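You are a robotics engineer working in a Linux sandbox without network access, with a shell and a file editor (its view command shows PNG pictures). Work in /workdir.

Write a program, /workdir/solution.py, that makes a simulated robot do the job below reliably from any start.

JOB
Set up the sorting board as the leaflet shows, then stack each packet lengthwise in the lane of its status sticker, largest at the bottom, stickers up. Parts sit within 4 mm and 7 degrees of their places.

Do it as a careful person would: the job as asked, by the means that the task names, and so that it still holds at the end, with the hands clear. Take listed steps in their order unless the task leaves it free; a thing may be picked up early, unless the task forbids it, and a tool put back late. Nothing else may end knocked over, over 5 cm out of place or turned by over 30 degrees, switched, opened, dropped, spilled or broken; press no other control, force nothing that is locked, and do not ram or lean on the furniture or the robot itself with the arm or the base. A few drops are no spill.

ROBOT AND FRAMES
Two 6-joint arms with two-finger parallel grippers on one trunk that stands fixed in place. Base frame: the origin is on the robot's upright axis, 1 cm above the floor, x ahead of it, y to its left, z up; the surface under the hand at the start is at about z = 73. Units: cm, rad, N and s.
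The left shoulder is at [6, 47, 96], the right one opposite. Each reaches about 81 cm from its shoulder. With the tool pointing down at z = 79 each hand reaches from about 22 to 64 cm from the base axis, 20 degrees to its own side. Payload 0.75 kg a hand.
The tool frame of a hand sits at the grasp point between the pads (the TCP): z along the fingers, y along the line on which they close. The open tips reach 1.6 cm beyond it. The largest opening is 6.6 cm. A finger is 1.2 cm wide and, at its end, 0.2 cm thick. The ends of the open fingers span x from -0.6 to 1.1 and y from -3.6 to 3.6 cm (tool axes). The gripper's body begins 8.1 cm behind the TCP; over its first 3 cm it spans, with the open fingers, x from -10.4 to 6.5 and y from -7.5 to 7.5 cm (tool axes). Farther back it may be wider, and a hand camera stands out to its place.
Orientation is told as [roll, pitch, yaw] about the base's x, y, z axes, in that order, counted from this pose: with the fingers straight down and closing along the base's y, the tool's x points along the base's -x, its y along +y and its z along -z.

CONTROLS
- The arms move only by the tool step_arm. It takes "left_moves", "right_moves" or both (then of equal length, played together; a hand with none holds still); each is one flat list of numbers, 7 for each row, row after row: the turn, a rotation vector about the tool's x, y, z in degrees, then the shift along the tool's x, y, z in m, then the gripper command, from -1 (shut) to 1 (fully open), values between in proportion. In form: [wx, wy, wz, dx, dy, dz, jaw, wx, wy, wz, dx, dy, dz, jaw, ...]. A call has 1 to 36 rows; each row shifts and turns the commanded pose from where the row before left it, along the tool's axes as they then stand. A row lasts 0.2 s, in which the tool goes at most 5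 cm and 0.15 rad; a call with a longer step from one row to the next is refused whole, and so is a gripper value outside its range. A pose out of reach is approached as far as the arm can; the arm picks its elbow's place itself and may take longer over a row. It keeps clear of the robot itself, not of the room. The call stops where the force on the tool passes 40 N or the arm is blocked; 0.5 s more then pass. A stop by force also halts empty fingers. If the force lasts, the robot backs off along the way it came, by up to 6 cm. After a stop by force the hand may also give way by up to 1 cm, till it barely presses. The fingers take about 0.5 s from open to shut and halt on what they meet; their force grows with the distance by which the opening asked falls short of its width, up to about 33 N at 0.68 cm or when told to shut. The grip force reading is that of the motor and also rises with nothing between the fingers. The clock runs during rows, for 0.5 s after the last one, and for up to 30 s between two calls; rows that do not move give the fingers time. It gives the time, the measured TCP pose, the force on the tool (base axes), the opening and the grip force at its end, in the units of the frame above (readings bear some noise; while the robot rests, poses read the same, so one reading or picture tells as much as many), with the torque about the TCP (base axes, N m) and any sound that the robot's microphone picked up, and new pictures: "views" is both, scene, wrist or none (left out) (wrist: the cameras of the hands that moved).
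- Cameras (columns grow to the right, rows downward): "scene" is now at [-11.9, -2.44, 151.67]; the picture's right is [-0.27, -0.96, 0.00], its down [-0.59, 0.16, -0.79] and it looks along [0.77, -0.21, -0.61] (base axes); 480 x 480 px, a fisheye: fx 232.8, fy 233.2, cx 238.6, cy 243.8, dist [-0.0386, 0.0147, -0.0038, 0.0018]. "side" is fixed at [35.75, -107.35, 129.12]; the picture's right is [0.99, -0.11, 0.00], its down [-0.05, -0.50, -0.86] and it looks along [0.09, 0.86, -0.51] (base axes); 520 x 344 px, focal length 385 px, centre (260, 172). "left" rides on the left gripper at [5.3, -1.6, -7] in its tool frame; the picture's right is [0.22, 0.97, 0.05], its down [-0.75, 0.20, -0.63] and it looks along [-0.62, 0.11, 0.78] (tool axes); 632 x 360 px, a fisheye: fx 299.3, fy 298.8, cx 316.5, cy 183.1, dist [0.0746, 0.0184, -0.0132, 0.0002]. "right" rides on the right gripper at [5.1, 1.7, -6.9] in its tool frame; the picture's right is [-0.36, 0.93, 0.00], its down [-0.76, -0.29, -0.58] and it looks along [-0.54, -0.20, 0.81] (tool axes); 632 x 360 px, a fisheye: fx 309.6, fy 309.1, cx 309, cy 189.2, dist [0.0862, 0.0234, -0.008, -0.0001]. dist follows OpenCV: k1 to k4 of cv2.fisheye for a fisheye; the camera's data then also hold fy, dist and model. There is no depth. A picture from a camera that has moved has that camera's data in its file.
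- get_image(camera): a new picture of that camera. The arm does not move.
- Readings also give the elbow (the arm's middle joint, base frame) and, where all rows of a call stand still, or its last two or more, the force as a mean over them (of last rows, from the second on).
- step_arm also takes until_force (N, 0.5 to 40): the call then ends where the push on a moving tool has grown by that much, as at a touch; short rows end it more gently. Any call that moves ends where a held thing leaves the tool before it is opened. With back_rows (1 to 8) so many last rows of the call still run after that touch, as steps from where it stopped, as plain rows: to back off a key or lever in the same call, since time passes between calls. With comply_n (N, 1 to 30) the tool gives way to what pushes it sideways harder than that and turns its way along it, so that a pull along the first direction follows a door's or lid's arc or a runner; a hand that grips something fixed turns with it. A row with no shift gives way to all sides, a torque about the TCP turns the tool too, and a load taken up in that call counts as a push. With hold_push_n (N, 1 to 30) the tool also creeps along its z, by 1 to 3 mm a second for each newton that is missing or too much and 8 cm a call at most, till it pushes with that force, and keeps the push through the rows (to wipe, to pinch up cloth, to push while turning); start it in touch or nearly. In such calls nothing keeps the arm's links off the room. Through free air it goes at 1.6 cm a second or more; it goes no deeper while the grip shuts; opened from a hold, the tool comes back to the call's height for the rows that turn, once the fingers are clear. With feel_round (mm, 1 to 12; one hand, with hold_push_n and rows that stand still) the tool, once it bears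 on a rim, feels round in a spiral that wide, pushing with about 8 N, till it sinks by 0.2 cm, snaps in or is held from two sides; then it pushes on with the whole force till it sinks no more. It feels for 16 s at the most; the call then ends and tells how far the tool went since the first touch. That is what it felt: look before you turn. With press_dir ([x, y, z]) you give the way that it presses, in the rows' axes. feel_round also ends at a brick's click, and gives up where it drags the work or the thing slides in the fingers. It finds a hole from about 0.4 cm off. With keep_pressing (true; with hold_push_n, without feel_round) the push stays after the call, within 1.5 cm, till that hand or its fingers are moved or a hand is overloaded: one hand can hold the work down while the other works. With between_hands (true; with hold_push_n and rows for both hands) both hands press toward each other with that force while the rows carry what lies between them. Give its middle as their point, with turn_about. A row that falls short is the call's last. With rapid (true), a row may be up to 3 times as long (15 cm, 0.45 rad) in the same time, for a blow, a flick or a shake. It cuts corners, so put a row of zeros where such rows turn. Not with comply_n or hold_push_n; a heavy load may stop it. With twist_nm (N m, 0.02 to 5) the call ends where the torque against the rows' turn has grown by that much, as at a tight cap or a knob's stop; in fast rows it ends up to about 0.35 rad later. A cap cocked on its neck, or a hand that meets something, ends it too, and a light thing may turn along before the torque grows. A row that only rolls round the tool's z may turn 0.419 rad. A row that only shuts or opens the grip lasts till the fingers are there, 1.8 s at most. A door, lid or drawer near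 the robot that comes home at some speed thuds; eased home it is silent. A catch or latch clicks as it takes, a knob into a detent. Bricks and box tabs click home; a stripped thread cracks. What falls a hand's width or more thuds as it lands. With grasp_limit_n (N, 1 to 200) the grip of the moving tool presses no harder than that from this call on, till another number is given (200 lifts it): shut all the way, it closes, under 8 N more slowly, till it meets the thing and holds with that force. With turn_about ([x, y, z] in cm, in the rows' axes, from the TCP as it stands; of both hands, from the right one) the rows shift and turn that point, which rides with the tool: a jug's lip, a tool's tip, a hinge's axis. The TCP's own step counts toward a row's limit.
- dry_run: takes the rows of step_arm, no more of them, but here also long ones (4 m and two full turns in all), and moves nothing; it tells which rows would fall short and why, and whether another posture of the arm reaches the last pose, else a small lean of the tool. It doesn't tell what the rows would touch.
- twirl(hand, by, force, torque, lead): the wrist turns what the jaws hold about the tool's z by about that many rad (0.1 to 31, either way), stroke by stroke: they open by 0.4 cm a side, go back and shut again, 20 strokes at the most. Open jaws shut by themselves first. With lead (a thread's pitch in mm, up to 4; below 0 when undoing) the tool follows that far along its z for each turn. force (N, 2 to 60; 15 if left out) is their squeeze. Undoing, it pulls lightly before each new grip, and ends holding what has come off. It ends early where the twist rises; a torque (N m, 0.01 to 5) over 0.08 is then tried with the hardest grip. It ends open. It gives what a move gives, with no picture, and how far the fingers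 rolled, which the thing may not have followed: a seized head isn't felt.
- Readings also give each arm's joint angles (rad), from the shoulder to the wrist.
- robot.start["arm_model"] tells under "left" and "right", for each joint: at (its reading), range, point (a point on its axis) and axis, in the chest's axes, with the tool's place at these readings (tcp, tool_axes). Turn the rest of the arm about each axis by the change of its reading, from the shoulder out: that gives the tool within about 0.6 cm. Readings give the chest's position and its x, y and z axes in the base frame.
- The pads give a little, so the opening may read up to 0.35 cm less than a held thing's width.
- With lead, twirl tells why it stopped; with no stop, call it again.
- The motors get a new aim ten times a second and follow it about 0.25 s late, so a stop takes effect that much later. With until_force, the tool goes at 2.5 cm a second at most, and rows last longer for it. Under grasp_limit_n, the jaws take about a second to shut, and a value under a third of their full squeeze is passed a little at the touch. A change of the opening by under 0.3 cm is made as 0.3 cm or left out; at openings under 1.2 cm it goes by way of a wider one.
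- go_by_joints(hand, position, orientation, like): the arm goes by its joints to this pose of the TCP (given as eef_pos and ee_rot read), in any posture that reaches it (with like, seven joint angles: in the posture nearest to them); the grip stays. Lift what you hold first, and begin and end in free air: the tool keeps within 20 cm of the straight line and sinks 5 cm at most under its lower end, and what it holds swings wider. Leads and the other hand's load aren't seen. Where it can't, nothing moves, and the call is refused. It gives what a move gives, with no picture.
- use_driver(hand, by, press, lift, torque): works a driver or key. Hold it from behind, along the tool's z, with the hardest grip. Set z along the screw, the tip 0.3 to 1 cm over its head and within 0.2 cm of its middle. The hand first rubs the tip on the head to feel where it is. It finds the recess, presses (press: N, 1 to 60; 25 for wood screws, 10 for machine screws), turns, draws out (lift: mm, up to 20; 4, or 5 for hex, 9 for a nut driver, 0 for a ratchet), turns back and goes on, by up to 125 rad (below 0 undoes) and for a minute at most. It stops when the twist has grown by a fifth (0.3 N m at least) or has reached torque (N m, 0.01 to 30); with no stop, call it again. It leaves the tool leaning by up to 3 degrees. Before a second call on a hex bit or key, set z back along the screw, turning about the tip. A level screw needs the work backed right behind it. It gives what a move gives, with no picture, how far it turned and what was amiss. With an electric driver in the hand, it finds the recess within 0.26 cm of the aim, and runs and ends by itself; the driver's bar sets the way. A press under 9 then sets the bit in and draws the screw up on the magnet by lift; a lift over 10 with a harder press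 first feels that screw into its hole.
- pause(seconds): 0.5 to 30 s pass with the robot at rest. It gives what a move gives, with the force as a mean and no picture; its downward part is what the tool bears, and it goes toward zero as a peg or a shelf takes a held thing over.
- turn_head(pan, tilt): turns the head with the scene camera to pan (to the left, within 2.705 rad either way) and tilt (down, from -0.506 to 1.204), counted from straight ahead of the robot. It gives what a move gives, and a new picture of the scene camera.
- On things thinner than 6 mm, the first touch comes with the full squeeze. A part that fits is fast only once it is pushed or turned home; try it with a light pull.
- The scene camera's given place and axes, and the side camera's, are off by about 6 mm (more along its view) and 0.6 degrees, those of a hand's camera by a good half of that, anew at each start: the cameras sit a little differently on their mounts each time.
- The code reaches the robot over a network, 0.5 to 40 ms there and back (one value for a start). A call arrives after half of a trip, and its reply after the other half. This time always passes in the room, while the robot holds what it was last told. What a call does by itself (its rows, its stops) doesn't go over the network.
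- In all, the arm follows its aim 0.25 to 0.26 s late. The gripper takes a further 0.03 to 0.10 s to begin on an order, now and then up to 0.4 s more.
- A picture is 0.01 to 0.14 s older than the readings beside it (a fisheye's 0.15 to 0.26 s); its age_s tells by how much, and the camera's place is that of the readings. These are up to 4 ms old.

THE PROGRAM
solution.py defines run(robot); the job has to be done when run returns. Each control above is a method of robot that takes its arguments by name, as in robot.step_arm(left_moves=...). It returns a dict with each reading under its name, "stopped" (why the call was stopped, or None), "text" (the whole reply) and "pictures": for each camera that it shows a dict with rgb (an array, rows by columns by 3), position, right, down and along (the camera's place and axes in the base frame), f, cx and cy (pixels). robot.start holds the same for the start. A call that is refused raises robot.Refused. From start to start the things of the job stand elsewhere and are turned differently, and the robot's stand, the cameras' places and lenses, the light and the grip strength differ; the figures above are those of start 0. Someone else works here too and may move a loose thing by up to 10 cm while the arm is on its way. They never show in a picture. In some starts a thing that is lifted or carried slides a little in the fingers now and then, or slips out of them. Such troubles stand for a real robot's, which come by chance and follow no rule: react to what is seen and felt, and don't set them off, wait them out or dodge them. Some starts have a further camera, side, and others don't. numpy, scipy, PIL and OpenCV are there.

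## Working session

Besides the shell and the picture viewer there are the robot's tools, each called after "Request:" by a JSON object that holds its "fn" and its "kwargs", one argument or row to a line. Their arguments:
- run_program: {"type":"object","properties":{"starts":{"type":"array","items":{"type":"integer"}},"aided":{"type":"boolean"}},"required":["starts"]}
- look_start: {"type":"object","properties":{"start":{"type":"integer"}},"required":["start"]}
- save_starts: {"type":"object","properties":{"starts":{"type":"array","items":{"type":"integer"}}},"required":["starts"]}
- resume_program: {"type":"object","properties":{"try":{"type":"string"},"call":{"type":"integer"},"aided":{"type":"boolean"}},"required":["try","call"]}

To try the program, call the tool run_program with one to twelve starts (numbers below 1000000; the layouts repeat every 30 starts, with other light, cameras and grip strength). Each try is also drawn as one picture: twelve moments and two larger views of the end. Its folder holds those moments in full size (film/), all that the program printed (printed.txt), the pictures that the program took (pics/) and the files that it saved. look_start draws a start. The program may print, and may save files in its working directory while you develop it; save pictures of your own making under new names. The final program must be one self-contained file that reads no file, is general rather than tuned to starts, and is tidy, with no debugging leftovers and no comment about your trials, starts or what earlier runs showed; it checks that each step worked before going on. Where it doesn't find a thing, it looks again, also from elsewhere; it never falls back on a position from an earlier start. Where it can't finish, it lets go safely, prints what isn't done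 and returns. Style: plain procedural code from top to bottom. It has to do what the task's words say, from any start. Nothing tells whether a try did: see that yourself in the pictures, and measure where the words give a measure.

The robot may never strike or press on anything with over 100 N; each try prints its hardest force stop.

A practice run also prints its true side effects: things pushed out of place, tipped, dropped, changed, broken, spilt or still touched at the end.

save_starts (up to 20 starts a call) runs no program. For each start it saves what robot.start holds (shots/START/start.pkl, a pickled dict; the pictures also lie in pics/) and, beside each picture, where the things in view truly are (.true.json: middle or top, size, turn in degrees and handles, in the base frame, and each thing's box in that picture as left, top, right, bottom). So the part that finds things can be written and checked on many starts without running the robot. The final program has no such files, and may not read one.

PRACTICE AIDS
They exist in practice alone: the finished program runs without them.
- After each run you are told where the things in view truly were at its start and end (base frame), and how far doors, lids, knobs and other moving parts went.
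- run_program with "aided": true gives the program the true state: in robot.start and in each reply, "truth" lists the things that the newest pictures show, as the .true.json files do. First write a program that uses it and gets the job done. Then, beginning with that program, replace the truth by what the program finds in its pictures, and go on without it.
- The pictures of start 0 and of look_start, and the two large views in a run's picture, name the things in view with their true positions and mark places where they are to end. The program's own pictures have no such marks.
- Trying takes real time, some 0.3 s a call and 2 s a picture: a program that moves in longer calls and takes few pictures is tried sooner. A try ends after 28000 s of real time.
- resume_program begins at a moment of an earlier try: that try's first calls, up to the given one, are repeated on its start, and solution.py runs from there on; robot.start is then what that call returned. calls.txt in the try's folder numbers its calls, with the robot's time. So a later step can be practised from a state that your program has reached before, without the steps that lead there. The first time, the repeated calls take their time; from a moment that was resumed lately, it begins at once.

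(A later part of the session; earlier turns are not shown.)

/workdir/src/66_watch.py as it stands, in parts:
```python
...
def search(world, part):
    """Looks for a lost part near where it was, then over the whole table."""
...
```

View /workdir/runs/016_start31/film.png

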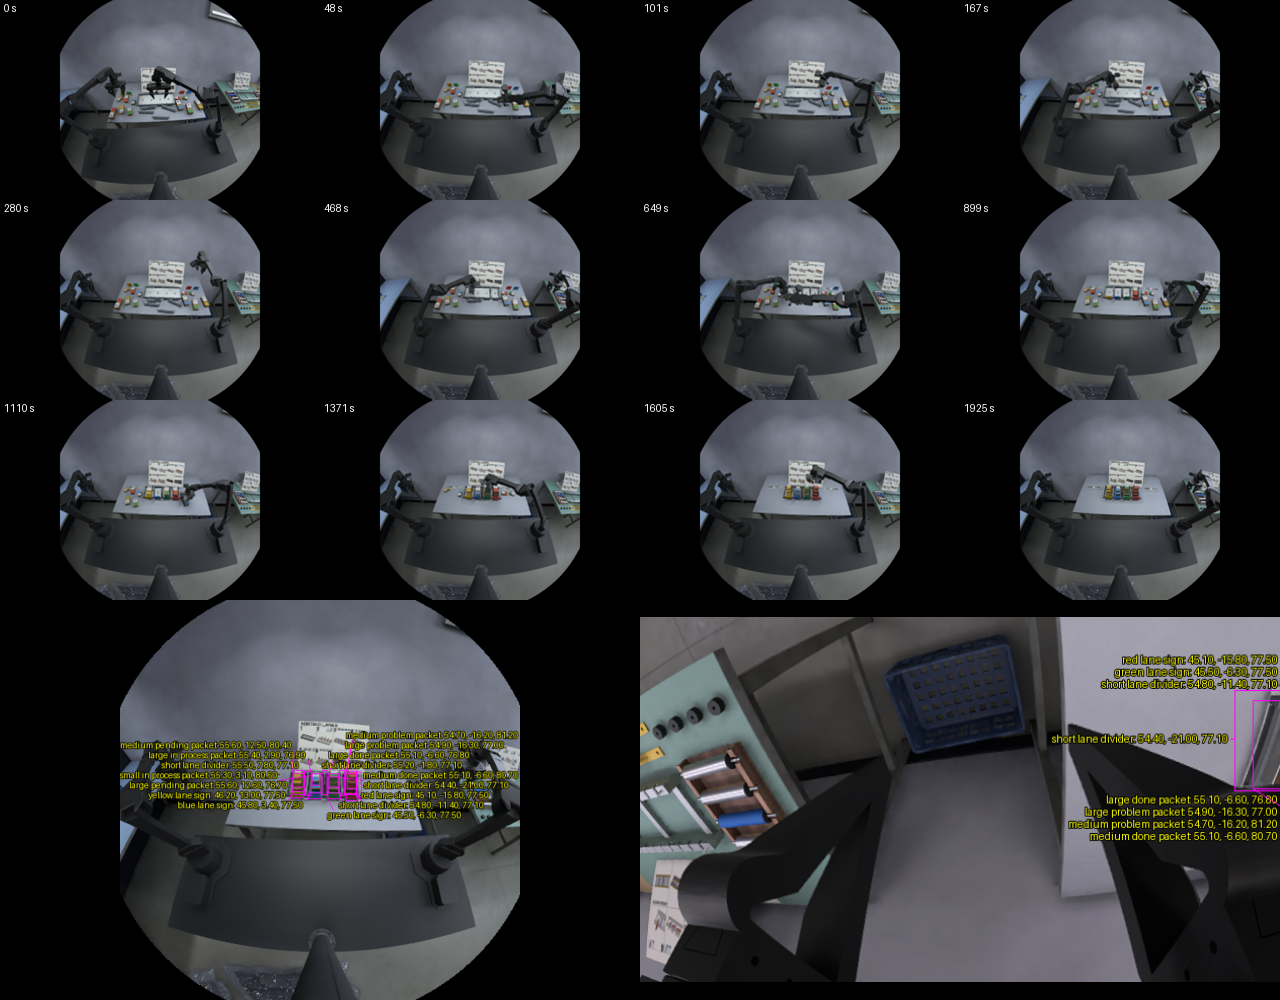

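```bash
cd /workdir; mkdir -p bak; cp -r src bak/src_016; cat > t.sh <<'E'
# troubles only: t.sh RUNPREFIX
for d in runs/$1*; do echo "== $d"; grep -n -E "stock|STOPPED|SOUND|REFUSED|= False|lower = None|PLAN.*None$|> look_around|> search|> put_down|> clearing|> hand_over|FOUND|LOST|ABORT|Error|real " $d/o.txt | sed 's/ packet//; s/  */ /g; s/: *[0-9.]* #/ #/' | cut -c1-140; grep "^END.*seat" $d/o.txt | tr -d '[]' | awk '{n=NF; d=sqrt($(n-4)^2+$(n-3)^2+$(n-2)^2); printf "%s%s:%d/%.1f ", substr($2,1,1),substr($3,1,1),$(n-7),d} END {print ""}'; done
E
sh t.sh 016
```

```text
== runs/016_start30
1 #96 stock True k 0.979 [ 56.03 -13.08 73.93] 6.5 ('yellow', 'blue', 'green', 'red') missing []
393 #420 settle right = False calls 4 mm [5. 0.9 5.1] deg 0.9 F [-4. -1. -6.]
394 #420 lower = None 
871 #723 inspect = False 
961:END 1577.0 #754 real 1288 cpu 62
ly:2/1.0 lb:2/1.5 lg:2/1.5 lr:2/1.4 my:1/2.7 mg:1/1.7 mr:1/2.0 sy:1/1.6 sb:2/2.2 sg:1/0.9 sr:2/2.2 ys:1/0.8 bs:1/0.7 gs:2/0.5 rs:2/0.4 d1:1/1.3 d2:1/1.7 d3:1/1.1 d4:1/1.3 
== runs/016_start31
1 #110 stock True k 0.960 [54.8 -2.04 74.86] -2.5 ('yellow', 'blue', 'green', 'red') missing []
398 #416 confirm large yellow = False seat mm [-208.3 -150.8 -8.8] deg 87.7
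400 #417 take = False 
401 #417 > look_around [34. -1.8 76. ]
409 #437 confirm large yellow = False seat mm [-208.3 -150.8 -8.8] deg 87.7
411 #437 confirm large yellow 0.33 = False seat mm [-208.3 -150.8 -8.8] deg 87.7
413 #437 FOUND large yellow [ 32.07 -10.77 74.03] up [-0. 0.01 1. ]
826 #715 settle left = False calls 4 mm [-0.6 0.2 -5.4] deg 1.6 F [-3. 4. 4.]
827 #715 lower = None 
884 #749 inspect = False 
988 #816 inspect = False 
989 #816 > clearing_move medium green
1120 #901 inspect = False 
1140:END 1924.9 #902 real 1554 cpu 76
ly:4/1.6 lb:2/1.1 lg:1/1.9 lr:3/3.1 my:1/2.7 mg:3/1.8 mr:2/2.1 sy:1/1.5 sb:2/1.7 sg:3/0.3 sr:1/1.4 ys:1/1.3 bs:1/1.5 gs:1/1.0 rs:1/2.1 d1:1/1.9 d2:1/1.0 d3:1/1.3 d4:2/1.0 
== runs/016_start32
1 #97 stock True k 0.976 [ 50.6 -26.35 74.08] -0.5 ('yellow', 'blue', 'green', 'red') missing []
342 #365 confirm large green = False seat mm [-182.9 518.2 -9. ] deg 3.6
344 #366 take = False 
345 #366 > look_around [32.7 20.7 75.3]
347 #378 confirm large green = False seat mm [-182.9 518.2 -9. ] deg 3.6
349 #378 confirm large green 0.33 = False seat mm [-182.9 518.2 -9. ] deg 3.6
355 #378 FOUND large green [37.25 16.17 73.23] up [0. 0. 1.]
787 #625 inspect = False 
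788 #625 > clearing_move medium yellow
969:END 1478.4 #707 real 1214 cpu 62
ly:1/0.8 lb:1/1.2 lg:3/2.5 lr:1/1.7 my:3/1.4 mg:1/0.7 mr:1/1.8 sy:4/1.4 sb:2/0.7 sg:1/0.5 sr:1/1.0 ys:1/2.3 bs:1/1.4 gs:2/0.6 rs:1/1.3 d1:1/2.1 d2:1/1.3 d3:1/2.1 d4:1/0.3 
== runs/016_start33
1 #105 stock True k 1.020 [61.52 -2.85 74.01] -1.7 ('yellow', 'blue', 'green', 'red') missing []
54 #146 lower = None 
57 #150 STOPPED stopped in row 12 (left hand): the force on the tool passed its limit at 40 N (the readings are from after the stop); the co
58 #150 go_to_see left divider 4 = False 
62 #155 settle right = False calls 3 mm [ 3.4 0.8 12.7] deg 1.3 F [ 3. -1. 8.]
63 #155 lower = None 
298 #358 PLAN red sign None
299 #358 > clearing_move red sign
301 #358 PLAN red sign None
303 #358 PLAN red sign None
305 #358 PLAN red sign None
307 #358 PLAN red sign None
309 #358 PLAN red sign None
318:END 786.5 #361 real 677 cpu 42
ys:1/0.9 bs:1/1.6 gs:1/1.0 d1:1/1.8 d2:1/2.1 d3:1/1.2 d4:2/0.4 
```

```bash
cd /workdir && ls runs/016_start33 runs/016_start33/pics | grep -v "^ck_" | head -20; du -sh runs/016_start31/*| sort -h | tail -4; sed -n '44,66p' runs/016_start33/o.txt | cut -c1-420; sed -n '145,156p' runs/016_start33/calls.txt; ls runs/016_start33/pics | grep -E "^1(4[3-9]|5[0-4])"
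```

```text
runs/016_start33:
calls.txt
film
film.png
fits.pkl
follow.pkl
o.txt
pics
printed.txt
solution.py

runs/016_start33/pics:
000_left.json
000_left.png
000_right.json
000_right.png
000_scene.json
000_scene.png
000_side.json
000_side.png
2.3M	runs/016_start31/ck_989.50.pkl
3.3M	runs/016_start31/lost_437.pkl
28M	runs/016_start31/fits.pkl
96M	runs/016_start31/pics
 361.4 #138   confirm divider 4 = True seat mm [-168.   190.9   -8.7] deg 88.6
 363.4 #139   glide right 0.70 = True calls 1 mm [ 0.2 -0.4 -0.4] deg 0.4 F [-5. -7.  3.]
 363.4 #139   settle right = True calls 0 mm [ 0.2 -0.4 -0.4] deg 0.4 F [-5. -7.  3.]
 364.6 #140   set_jaws right 0 = True open 0.22 N 25.6
 367.1 #141   glide right 1.20 = True calls 1 mm [-1.9 -0.3 -3.6] deg 0.5 F [ 0.  1. -6.]
 367.1 #141   take = True 
 367.1 #141 > carry right move(r[l38 tip[0.  0.  3.1] r0 c0.3] -> r[l38 tip[0.  0.  3.1] r0 c0.2] at [ 61.2 -13.   74. ] yaw -92 last True c0.5)
 382.4 #144   go_to_see left divider 4 = True 
 382.4 #144 > lower right move(r[l38 tip[0.  0.  3.1] r0 c0.3] -> r[l38 tip[0.  0.  3.1] r0 c0.2] at [ 61.2 -13.   74. ] yaw -92 last True c0.5) left False
 382.4 #146    fit8 divider 4 v2 sup 0.44 paint 0.85 n 265 mm [-1.5  0.2 -1. ] deg [1.4 1.9 0. ]
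 382.4 #146   lower = None 
 384.8 #147   glide right 1.20 = True calls 1 mm [-0.1  2.2 -1.1] deg 0.5 F [ 3.  3. -6.]
 384.8 #147   plan_carry right True = move(r[l39 tip[-0.1  0.   3.2] r0 c0.0] -> r[l39 tip[-0.1  0.   3.2] r0 c0.0] at [46.   3.  73.1] yaw 0 last False c2.9) 
 396.2 #150 STOPPED stopped in row 12 (left hand): the force on the tool passed its limit at 40 N (the readings are from after the stop); the commanded pose is now the measured one
 399.1 #150   go_to_see left divider 4 = False 
 399.1 #150 > lower right move(r[l39 tip[-0.1  0.   3.2] r0 c0.0] -> r[l39 tip[-0.1  0.   3.2] r0 c0.0] at [46.   3.  73.1] yaw 0 last False c2.9) None False
 399.1 #151    fit9 divider 4 v1 sup 0.55 paint 0.85 n 110 mm [-0.9 -0.8 -6.2] deg [-1.1  2.6 -0.8]
 401.4 #152   glide right 0.70 = True calls 1 mm [ 5.4  1.5 16. ] deg 1.4 F [ 1. -0.  6.]
 404.2 #155   settle right = False calls 3 mm [ 3.4  0.8 12.7] deg 1.3 F [ 3. -1.  8.]
 404.2 #155   lower = None 
 406.4 #156   glide right 1.20 = True calls 1 mm [-4.   0.2 -2.6] deg 0.7 F [ 1.  1. -7.]
 406.4 #156   plan_carry right False = move(r[l40 tip[-0.1  0.   3.8] r0 c0.0] -> r[l40 tip[-0.1  0.   3.8] r0 c0.0] at [46.   3.  73.1] yaw 0 last False c3.0) 
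 422.8 #160   go_to_see left divider 4 = True 
145 382.5 s get_image
146 382.5 s get_image
147 384.8 s step_arm
148 392.9 s step_arm
149 396.2 s step_arm
150 399.1 s step_arm
151 399.2 s get_image
152 401.4 s step_arm
153 402.3 s step_arm
154 403.3 s step_arm
155 404.2 s step_arm
156 406.4 s step_arm
144_right.json
144_right.png
145_left.json
145_left.png
148_right.json
148_right.png
149_left.json
149_left.png
153_right.json
153_right.png
154_left.json
154_left.png
```

```bash
cd /workdir && for s in 30:871 31:884 31:988 31:1120 32:787; do n=${s#*:}; echo "-- $s"; sed -n "$((n-40)),${n}p" runs/016_start${s%:*}/o.txt | python3 -c "
import sys,re,numpy as np
L=sys.stdin.read().split('\n')
for a,b in zip(L,L[1:]):
    m=re.search(r'confirm.*seat mm \[(.*)\]',b)
    if m and (np.linalg.norm([float(x) for x in m[1].split()])>2.4 or 'False' in b): print(a[14:],'|',b[b.index('='):])
"; done
```

```text
-- 30:871
 fit147 small blue packet v6 sup 0.60 paint 0.79 n 906 mm [-0.8 -0.9  0.2] deg [-0.2  0.   0.6] | = True seat mm [-2.8 -1.3  0.2] deg 0.8
-- 31:884
 fit152 small blue packet v11 sup 0.60 paint 0.78 n 1108 mm [-1.9  0.1  0.8] deg [-0.1 -0.1 -0.5] | = True seat mm [-3.4  0.9 -0.3] deg 0.5
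 fit153 medium yellow packet v11 sup 0.56 paint 0.86 n 714 mm [-0.3 -0.7 -0.3] deg [-0.  -0.1 -0.1] | = True seat mm [-1.8 -1.7 -1. ] deg 0.2
 fit158 divider 4 v11 sup 0.68 paint 0.85 n 1148 mm [-0.9  0.2  3.1] deg [ 0.2 -0.7 -0. ] | = True seat mm [1.  1.1 3. ] deg 0.8
-- 31:988
 fit181 medium green packet v11 sup 0.56 paint 0.95 n 991 mm [0.  1.9 0.7] deg [ 0.2 -0.3  1.9] | = True seat mm [-0.9  3.4  0.3] deg 1.1
 fit183 medium yellow packet v11 sup 0.59 paint 0.94 n 724 mm [-0.2 -0.4  0.9] deg [-0.5  0.2  1. ] | = True seat mm [-2.  -1.9 -0.2] deg 1.0
 fit192 large red packet v11 sup 0.63 paint 0.92 n 1178 mm [ 0.6  0.1 -0.1] deg [-0.4 -0.5 -0.3] | = True seat mm [2.4 0.7 0.6] deg 1.7
-- 31:1120
 fit217 medium yellow packet v11 sup 0.56 paint 0.94 n 792 mm [-0.   0.1  0.6] deg [-0.4 -0.2 -0.9] | = True seat mm [-2.1 -1.7  0.4] deg 0.8
 fit225 large red packet v11 sup 0.57 paint 0.87 n 992 mm [-0.1 -0.2  1.5] deg [-0.1 -0.2 -0.3] | = True seat mm [2.2 0.6 2.1] deg 1.9
-- 32:787
 fit137 medium yellow packet v6 sup 0.61 paint 1.00 n 529 mm [-0.4  0.4 -0.2] deg [-0.1 -0.1  0.4] | = True seat mm [-2.5  1.2 -1.7] deg 0.3
 fit148 large green packet v6 sup 0.64 paint 0.79 n 1134 mm [0.2 0.1 0.9] deg [-0.6  0.  -0.2] | = True seat mm [1.9 1.6 0.3] deg 1.1
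```

```bash
cd /workdir && ls && wc -l src/* && cat build.sh o.sh t.sh ed.py
```

```text
a.txt
b.txt
bak
bm.py
boards.pkl
build.sh
dbg0.py
dbg1.py
dbg2.py
dbg3.py
dbg4.py
dbg5.py
dbg6.py
dev.py
digits.pkl
e1.py
ed.py
fits.pkl
follow.pkl
jaws.pkl
labels.pkl
lib.py
m1.py
m10.py
m11.py
m12.py
m13.py
m14.py
m15.py
m16.py
m17.py
m18.py
m19.py
m2.py
m20.py
m21.py
m22.py
m23.py
m24.py
m25.py
m26.py
m27.py
m28.py
m29.py
m3.py
m30.py
m31.py
m32.py
m33.py
m34.py
m35.py
m36.py
m37.py
m38.py
m4.py
m5.py
m6.py
m7.py
m8.py
m9.py
masks.pkl
o.sh
o.txt
par.pkl
pics
pk.pkl
runs
sd.pkl
shots
show.py
solution.py
src
start0
t.sh
up.py
v
world2.pkl
world4.pkl
world6.pkl
world8.pkl
  177 src/10_geometry.py
  128 src/20_edges.py
   61 src/25_models.py
   93 src/27_parts.py
  108 src/30_arm.py
  194 src/40_motion.py
  230 src/50_calibrate.py
  172 src/60_find.py
   56 src/62_leaflet.py
   76 src/64_stock.py
   98 src/66_watch.py
   75 src/70_plan.py
   91 src/72_moves.py
  164 src/80_handle.py
   93 src/90_run.py
   34 src/kin0.py
 1850 total
cd /workdir; cat src/[0-9]*.py $1 > solution.py; python3 -c "import solution"
# compact log: o.sh RUN [from] [to]
sed -n "${2:-1},${3:-\$}p" runs/$1/o.txt | grep -v -E "> (take|carry|lower)|set_jaws [a-z]+ [1-9]|let_go|carry =|take = True|lower = [lr]|^$|calls 0" | sed 's/ packet//; s/ = True//; s/calls 1 //; s/ 0.70//; s/  */ /g; s/\[ /[/g' | cut -d'#' -f2- | cut -c1-150
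# troubles only: t.sh RUNPREFIX
for d in runs/$1*; do echo "== $d"; grep -n -E "stock|STOPPED|SOUND|REFUSED|= False|lower = None|PLAN.*None$|> look_around|> search|> put_down|> clearing|> hand_over|FOUND|LOST|ABORT|Error|real " $d/o.txt | sed 's/ packet//; s/  */ /g; s/: *[0-9.]* #/ #/' | cut -c1-140; grep "^END.*seat" $d/o.txt | tr -d '[]' | awk '{n=NF; d=sqrt($(n-4)^2+$(n-3)^2+$(n-2)^2); printf "%s%s:%d/%.1f ", substr($2,1,1),substr($3,1,1),$(n-7),d} END {print ""}'; done
def sub(f,a,b):
    f='/workdir/'+(f if '.' in f else __import__('glob').glob('src/%s_*.py'%f,root_dir='/workdir')[0]); s=open(f).read(); assert s.count(a)==1,(f,a,s.count(a)); open(f,'w').write(s.replace(a,b))
def put(f,name,text):
    """replace a top-level def"""
    import re
    f='/workdir/'+__import__('glob').glob('src/%s_*.py'%f,root_dir='/workdir')[0]; s=open(f).read()
    m=re.search(r'^def %s\(.*?\n\n\n'%name,s+'\n\n',re.S|re.M); assert m,name
    open(f,'w').write(s[:m.start()]+(text.strip('\n')+'\n\n\n' if text else '')+s[m.end():])
```

```bash
cd /workdir && cat src/10_geometry.py src/20_edges.py
```

```text
"""Sets up the sorting board (dividers, signs) and stacks the packets in their lanes.

Lengths are in cm, angles in rad, poses are 4 x 4 matrices in the base frame.
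"""
import itertools

import cv2
import numpy as np
from scipy.spatial.transform import Rotation

X, Y, Z = np.eye(3)
DEG = np.pi / 180
CORNERS = np.array(list(itertools.product((-0.5, 0.5), repeat=3)))


# ---------------------------------------------------------------- geometry

def turn(vector):
    return cv2.Rodrigues(np.asarray(vector, float))[0]


def turns(axis, angles):
    """Turns about one axis by one or many angles."""
    angles, cross = np.asarray(angles)[..., None, None], np.cross(np.eye(3), axis)
    return np.eye(3) + np.sin(angles) * cross + (1 - np.cos(angles)) * (cross @ cross)


def turn_of(matrix):
    return Rotation.from_matrix(matrix[:3, :3]).as_rotvec()


def pose(place=(0, 0, 0), axes=np.eye(3)):
    """One or many poses."""
    T = np.zeros(np.broadcast_shapes(np.shape(place)[:-1], axes.shape[:-2]) + (4, 4))
    T[..., :3, :3], T[..., :3, 3], T[..., 3, 3] = axes, place, 1
    return T


def about(point, axes):
    """A turn about a point."""
    return pose(point - axes @ point, axes)


def inverse(T):
    return pose(-T[:3, :3].T @ T[:3, 3], T[:3, :3].T)


def apply(T, points):
    return np.asarray(points, float) @ T[:3, :3].T + T[:3, 3]


def shifted(T, shift):
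    return pose(shift) @ T


def twisted(T, twist):
    """T shifted by twist[:3] and turned about its own origin by twist[3:]."""
    return pose(T[:3, 3] + twist[:3], turn(twist[3:6]) @ T[:3, :3])


def twist_between(A, B):
    return np.r_[B[:3, 3] - A[:3, 3], turn_of(B[:3, :3] @ A[:3, :3].T)]


def unit(v):
    return v / (np.linalg.norm(v, axis=-1, keepdims=True) + 1e-12)


def heading(T):
    return np.arctan2(T[1, 0], T[0, 0])


def block(x0, x1, y0, y1, z0, z1):
    """A box as (pose of its middle, size)."""
    low, high = np.array([x0, y0, z0], float), np.array([x1, y1, z1], float)
    return pose((low + high) / 2), np.abs(high - low)


def placed(boxes, T, scale):
    return [(T @ pose(B[:3, 3] * scale, B[:3, :3]), size * scale) for B, size in boxes]


def hidden(eye, points, boxes, margin=-0.02):
    """Which points have one of the boxes between themselves and the eye."""
    out = np.zeros(len(points), bool)
    for T, size in boxes:
        start = (eye - T[:3, 3]) @ T[:3, :3]
        ray = (points - eye) @ T[:3, :3]
        ray[np.abs(ray) < 1e-9] = 1e-9
        half = np.sign(ray) * (size / 2 + margin)
        enter, leave = ((-half - start) / ray).max(1), ((half - start) / ray).min(1)
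        out |= (enter < leave) & (enter < 1) & (leave > 0)
    return out


def corners(box):
    return apply(box[0], CORNERS * box[1])


def gaps(pieces, boxes):
    """Distance (a lower bound; negative in overlap) of each convex piece of 8 corners from each box."""
    frames, half = np.array([b[0] for b in boxes]), np.array([b[1] for b in boxes]) / 2
    local = (pieces[:, None] - frames[:, None, :3, 3]) @ frames[:, :3, :3]
    gap = (np.maximum(local.min(2), -local.max(2)) - half).max(2)
    piece, box = np.nonzero(gap < 2.5)
    near = local[piece, box]
    sides = near[:, [4, 2, 1, 3, 5, 7]] - near[:, [0, 0, 0, 2, 4, 6]]
    axes = np.concatenate([np.cross(sides[:, [0, 0, 0, 1, 1]], sides[:, [1, 2, 3, 2, 4]])]
                          + [np.cross(sides, axis) for axis in (X, Y, Z)], 1)
    axes = unit(axes + 1e-7)
    spans = axes @ near.transpose(0, 2, 1)
    apart = np.maximum(spans.min(2), -spans.max(2)) - (np.abs(axes) * half[box, None]).sum(2)
    gap[piece, box] = np.maximum(gap[piece, box], apart.max(1))
    return gap


def clearances(pieces, poses, boxes):
    """For each pose, the least gap between the pieces in that pose and the boxes, up to 4 cm."""
    out = np.full(len(poses), 4.0)
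    middles = poses[:, None, :3, 3] + pieces.mean(1) @ np.swapaxes(poses[:, :3, :3], 1, 2)
    radii = np.linalg.norm(pieces - pieces.mean(1, keepdims=True), axis=2).max(1)
    for T, size in boxes:
        distance = np.linalg.norm(np.maximum(np.abs(apply(inverse(T), middles)) - size / 2, 0), axis=2) - radii
        which, piece = np.nonzero((distance < out[:, None]) & (out[:, None] > -0.5))
        if len(which):
            moved = pieces[piece] @ np.swapaxes(poses[which, :3, :3], 1, 2) + poses[which, None, :3, 3]
            np.minimum.at(out, which, gaps(moved, [(T, size)])[:, 0])
    return out


# ---------------------------------------------------------------- cameras

def make_view(picture):
    axes = np.array([picture["right"], picture["down"], picture["along"]], float).T
    rgb = np.ascontiguousarray(picture["rgb"], np.uint8)
    return {"T": pose(picture["position"], Rotation.from_matrix(axes).as_matrix()),
            "focal": np.array([picture["f"], picture.get("fy", picture["f"])], float),
            "centre": np.array([picture["cx"], picture["cy"]], float) - 0.5,
            "lens": np.r_[np.asarray(picture["dist"], float)[::-1], 1.0],
            "rgb": rgb, "free": np.ones(rgb.shape[:2], np.uint8)}


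def project(view, points):
    q = (points - view["T"][:3, 3]) @ view["T"][:3, :3]
    radius = np.hypot(q[..., 0], q[..., 1]) + 1e-9
    angle = np.minimum(np.arctan2(radius, q[..., 2]), 1.45)
    stretch = angle * np.polyval(view["lens"], angle ** 2) / radius
    return view["centre"] + view["focal"] * q[..., :2] * stretch[..., None]


def rays(view, pixels):
    q = (np.asarray(pixels, float) - view["centre"]) / view["focal"]
    radius = np.linalg.norm(q, axis=-1, keepdims=True) + 1e-9
    angle = radius
    for _ in range(8):
        angle = radius / np.polyval(view["lens"], angle ** 2)
    return np.concatenate([q / radius * np.sin(angle), np.cos(angle)], -1) @ view["T"][:3, :3].T


def on_level(view, pixels, height):
    ray, eye = rays(view, pixels), view["T"][:3, 3]
    return eye + ray * ((height - eye[2]) / np.minimum(ray[..., 2:], -0.02))


def sample(image, pixels, how=cv2.INTER_LINEAR):
    flat = np.asarray(pixels, np.float32).reshape(-1, 2)
    grid = np.resize(flat, (len(flat) // 512 + 1, 512, 2))
    values = cv2.remap(image, grid, None, how).astype(np.float32)
    return values.reshape((-1,) + image.shape[2:])[:len(flat)].reshape(pixels.shape[:-1] + image.shape[2:])


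def in_sight(view, pixels, border=3):
    rows, columns = view["free"].shape
    inside = (pixels >= border).all(-1) & (pixels < np.array([columns, rows]) - border - 1).all(-1)
    return inside & (sample(view["free"], pixels, cv2.INTER_NEAREST) > 0)


# ---------------------------------------------------------------- fitting edge models to pictures
# An edge model has one row for each sample: place (3), direction of the edge (3) and the
# direction toward its brighter side (3; zeros where that is not known).

def line(a, b, brighter=(0, 0, 0), step=0.35):
    a, b = np.array(a, float), np.array(b, float)
    count = max(1, round(np.linalg.norm(b - a) / step))
    share = (np.arange(count)[:, None] + 0.5) / count
    return np.c_[a + share * (b - a), np.tile(np.r_[unit(b - a), brighter], (count, 1))]


def slopes(view, blur):
    """Colour gradients of a picture relative to its local brightness: [d/du rgb], [d/dv rgb]."""
    soft = cv2.GaussianBlur(view["rgb"].astype(np.float32), (0, 0), blur)
    level = cv2.GaussianBlur(cv2.transform(soft, np.full((1, 3), 1 / 3)), (0, 0), 1.7 * blur + 1)[..., None] + 25
    gain = np.float32(np.hypot(blur, 1.0) / 8) / level
    return cv2.Sobel(soft, -1, 1, 0) * gain, cv2.Sobel(soft, -1, 0, 1) * gain


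def strength(gradient, polarity):
    """How much colour gradients across an edge look like that edge."""
    return np.where(polarity == 0, np.sqrt((gradient ** 2).mean(-1)), gradient.mean(-1) * polarity)


def edges_in_view(view, edges, T, scale, own, others):
    """The visible samples: indices, places, pixels, normals in the picture and polarities."""
    points, eye = apply(T, edges[:, :3] * scale), view["T"][:3, 3]
    index = np.flatnonzero(in_sight(view, project(view, points)))
    index = index[~hidden(eye, points[index], placed(own, T, scale))]
    index = index[~hidden(eye, points[index], others, 0.15)]
    points = points[index]
    pixels = project(view, points)
    along = unit(project(view, points + 0.02 * edges[index, 3:6] @ T[:3, :3].T) - pixels)
    normal = along[:, ::-1] * [1, -1]
    toward = project(view, points + 0.02 * edges[index, 6:9] @ T[:3, :3].T) - pixels
    return index, points, pixels, normal, np.sign(np.round((toward * normal).sum(1), 6))


def flow(view, points, origin, modes):
    """Pixel motion of points for each mode (shift, turn about the origin, growth)."""
    arm = (points - origin)[:, None]
    motion = modes[:, :3] + np.cross(modes[:, 3:6], arm) + modes[:, 6:] * arm
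    return (project(view, points[:, None] + 0.001 * motion) - project(view, points)[:, None]) / 0.001


def edge_candidates(view, pixels, normal, polarity, reach):
    """Offsets along the normals, and strengths, of the edges near each sample."""
    steps = np.arange(-reach - 2.0, reach + 2.1)
    path = pixels[:, None] + steps[:, None] * normal[:, None]
    side = (normal[:, ::-1] * [1, -1])[:, None]
    profile = sum(sample(view["rgb"], path + s * side) for s in (-1.3, 0, 1.3)) / 3
    free = in_sight(view, path, 1)
    slope = strength((profile[:, 2:] - profile[:, :-2]) / 2, polarity[:, None])
    before, peak, after = slope[:, :-2], slope[:, 1:-1], slope[:, 2:]
    level = (profile[:, 4:] + profile[:, :-4]).mean(2) / 2 + 25
    power = np.where((peak > before) & (peak >= after) & (peak > 0) & free[:, 4:] & free[:, :-4], peak / level, 0)
    offset = steps[2:-2] + np.clip(0.5 * (after - before) / np.maximum(2 * peak - before - after, 1e-6), -1, 1)
    return offset, power


def search_edges(views, edges, T, scale, modes, own, others):
    """The mix of modes that lays the model best on the pictures' edges, by a narrowing search."""
    random = np.random.default_rng(0)
    seen = []
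    for view in views:
        _, points, pixels, normal, polarity = edges_in_view(view, edges, T, scale, own, others)
        some = random.permutation(len(points))[:220]
        if len(some) >= 8:
            seen.append((view, pixels[some], normal[some].astype(np.float32), polarity[some].astype(np.float32),
                         flow(view, points[some], T[:3, 3], modes)))
    if not seen:
        return np.zeros(len(modes))
    motion = np.concatenate([s[4] for s in seen])
    metric = np.einsum("nmk,nlk->ml", motion, motion) / len(motion)
    spread = np.sqrt(np.trace(metric))
    mixes = 1.2 * random.normal(size=(2500 if spread > 12 else 900, len(modes)))
    for blur in [b for b in (6, 4, 2.5, 1.5) if b < max(spread / 2, 2)] + [0.8]:
        score = np.zeros(len(mixes))
        for view, pixels, normal, polarity, motion in seen:
            where = pixels + np.tensordot(mixes, motion, (1, 1))
            du, dv = (sample(s, where) for s in slopes(view, blur))
            power = strength(du * normal[:, :1] + dv * normal[:, 1:], polarity)
            score += np.where(in_sight(view, where), power / (np.abs(power) + 0.08), 0.15).sum(1)
        score = score / sum(len(s[1]) for s in seen) - 0.002 * (mixes ** 2).sum(1)
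        best = mixes[np.argsort(-score)[:20]]
        stride = np.linalg.cholesky(np.linalg.inv(metric / (0.6 * blur) ** 2 + 6 * np.eye(len(modes))))
        mixes = np.r_[best, np.repeat(best, 25, 0) + random.normal(size=(500, len(modes))) @ stride.T]
    return best[0]


def refine_edges(views, edges, T, scale, modes, own, others, mix):
    """Draws the model from a mix of modes onto the nearest edges. "support" is the share that it meets."""
    fit = {"T": T, "scale": scale, "support": 0.0, "count": 0, "information": np.zeros((7, 7)), "mix": mix}
    for reach, widths in ((6, (2.5, 2, 1.5)), (4, (1.5, 1.2, 1.0)), (3, (0.9, 0.8))):
        now, size = twisted(T, mix @ modes), scale * (1 + mix @ modes[:, 6])
        parts = []
        for view in views:
            _, points, pixels, normal, polarity = edges_in_view(view, edges, now, size, own, others)
            if len(points):
                motion = np.einsum("nmk,nk->nm", flow(view, points, now[:3, 3], np.eye(7)), normal)
                parts.append((motion,) + edge_candidates(view, pixels, normal, polarity, reach))
        if sum(len(p[0]) for p in parts) < 8:
            return fit
        motion, offset, power = (np.concatenate(p) for p in zip(*parts))
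        rate, trust, base = motion @ modes.T, power ** 2 / (power ** 2 + 0.04 ** 2), mix
        rows = np.arange(len(rate))
        for width in widths:
            miss = offset - (rate @ (mix - base))[:, None]
            weight = trust * np.exp(-0.5 * (miss / width) ** 2)
            pick = (weight * (power + 0.05) ** 0.5).argmax(1)
            miss, weight = miss[rows, pick], weight[rows, pick]
            mix = mix + np.linalg.solve((rate.T * weight) @ rate + np.eye(len(mix)), (rate.T * weight) @ miss - mix)
    return {"T": twisted(T, mix @ modes), "scale": scale * (1 + mix @ modes[:, 6]), "support": weight.mean(),
            "count": len(weight), "information": (motion.T * weight) @ motion, "mix": mix}


def fit_edges(views, edges, T, scale, modes, own=(), others=()):
    """Fits a model that may move by a mix of modes (each row is one standard deviation)."""
    model = views, edges, T, scale, np.pad(modes, ((0, 0), (0, 7 - modes.shape[1]))), own, others
    fits = [refine_edges(*model, mix) for mix in (np.zeros(len(modes)), search_edges(*model))]
    return max(fits, key=lambda fit: fit["support"] - 0.002 * fit["mix"] @ fit["mix"])


def modes_about(pivot, origin, twists):
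    """Twists about a pivot, told as twists about another origin."""
    return np.c_[twists[:, :3] + np.cross(twists[:, 3:6], origin - pivot), twists[:, 3:]]
```

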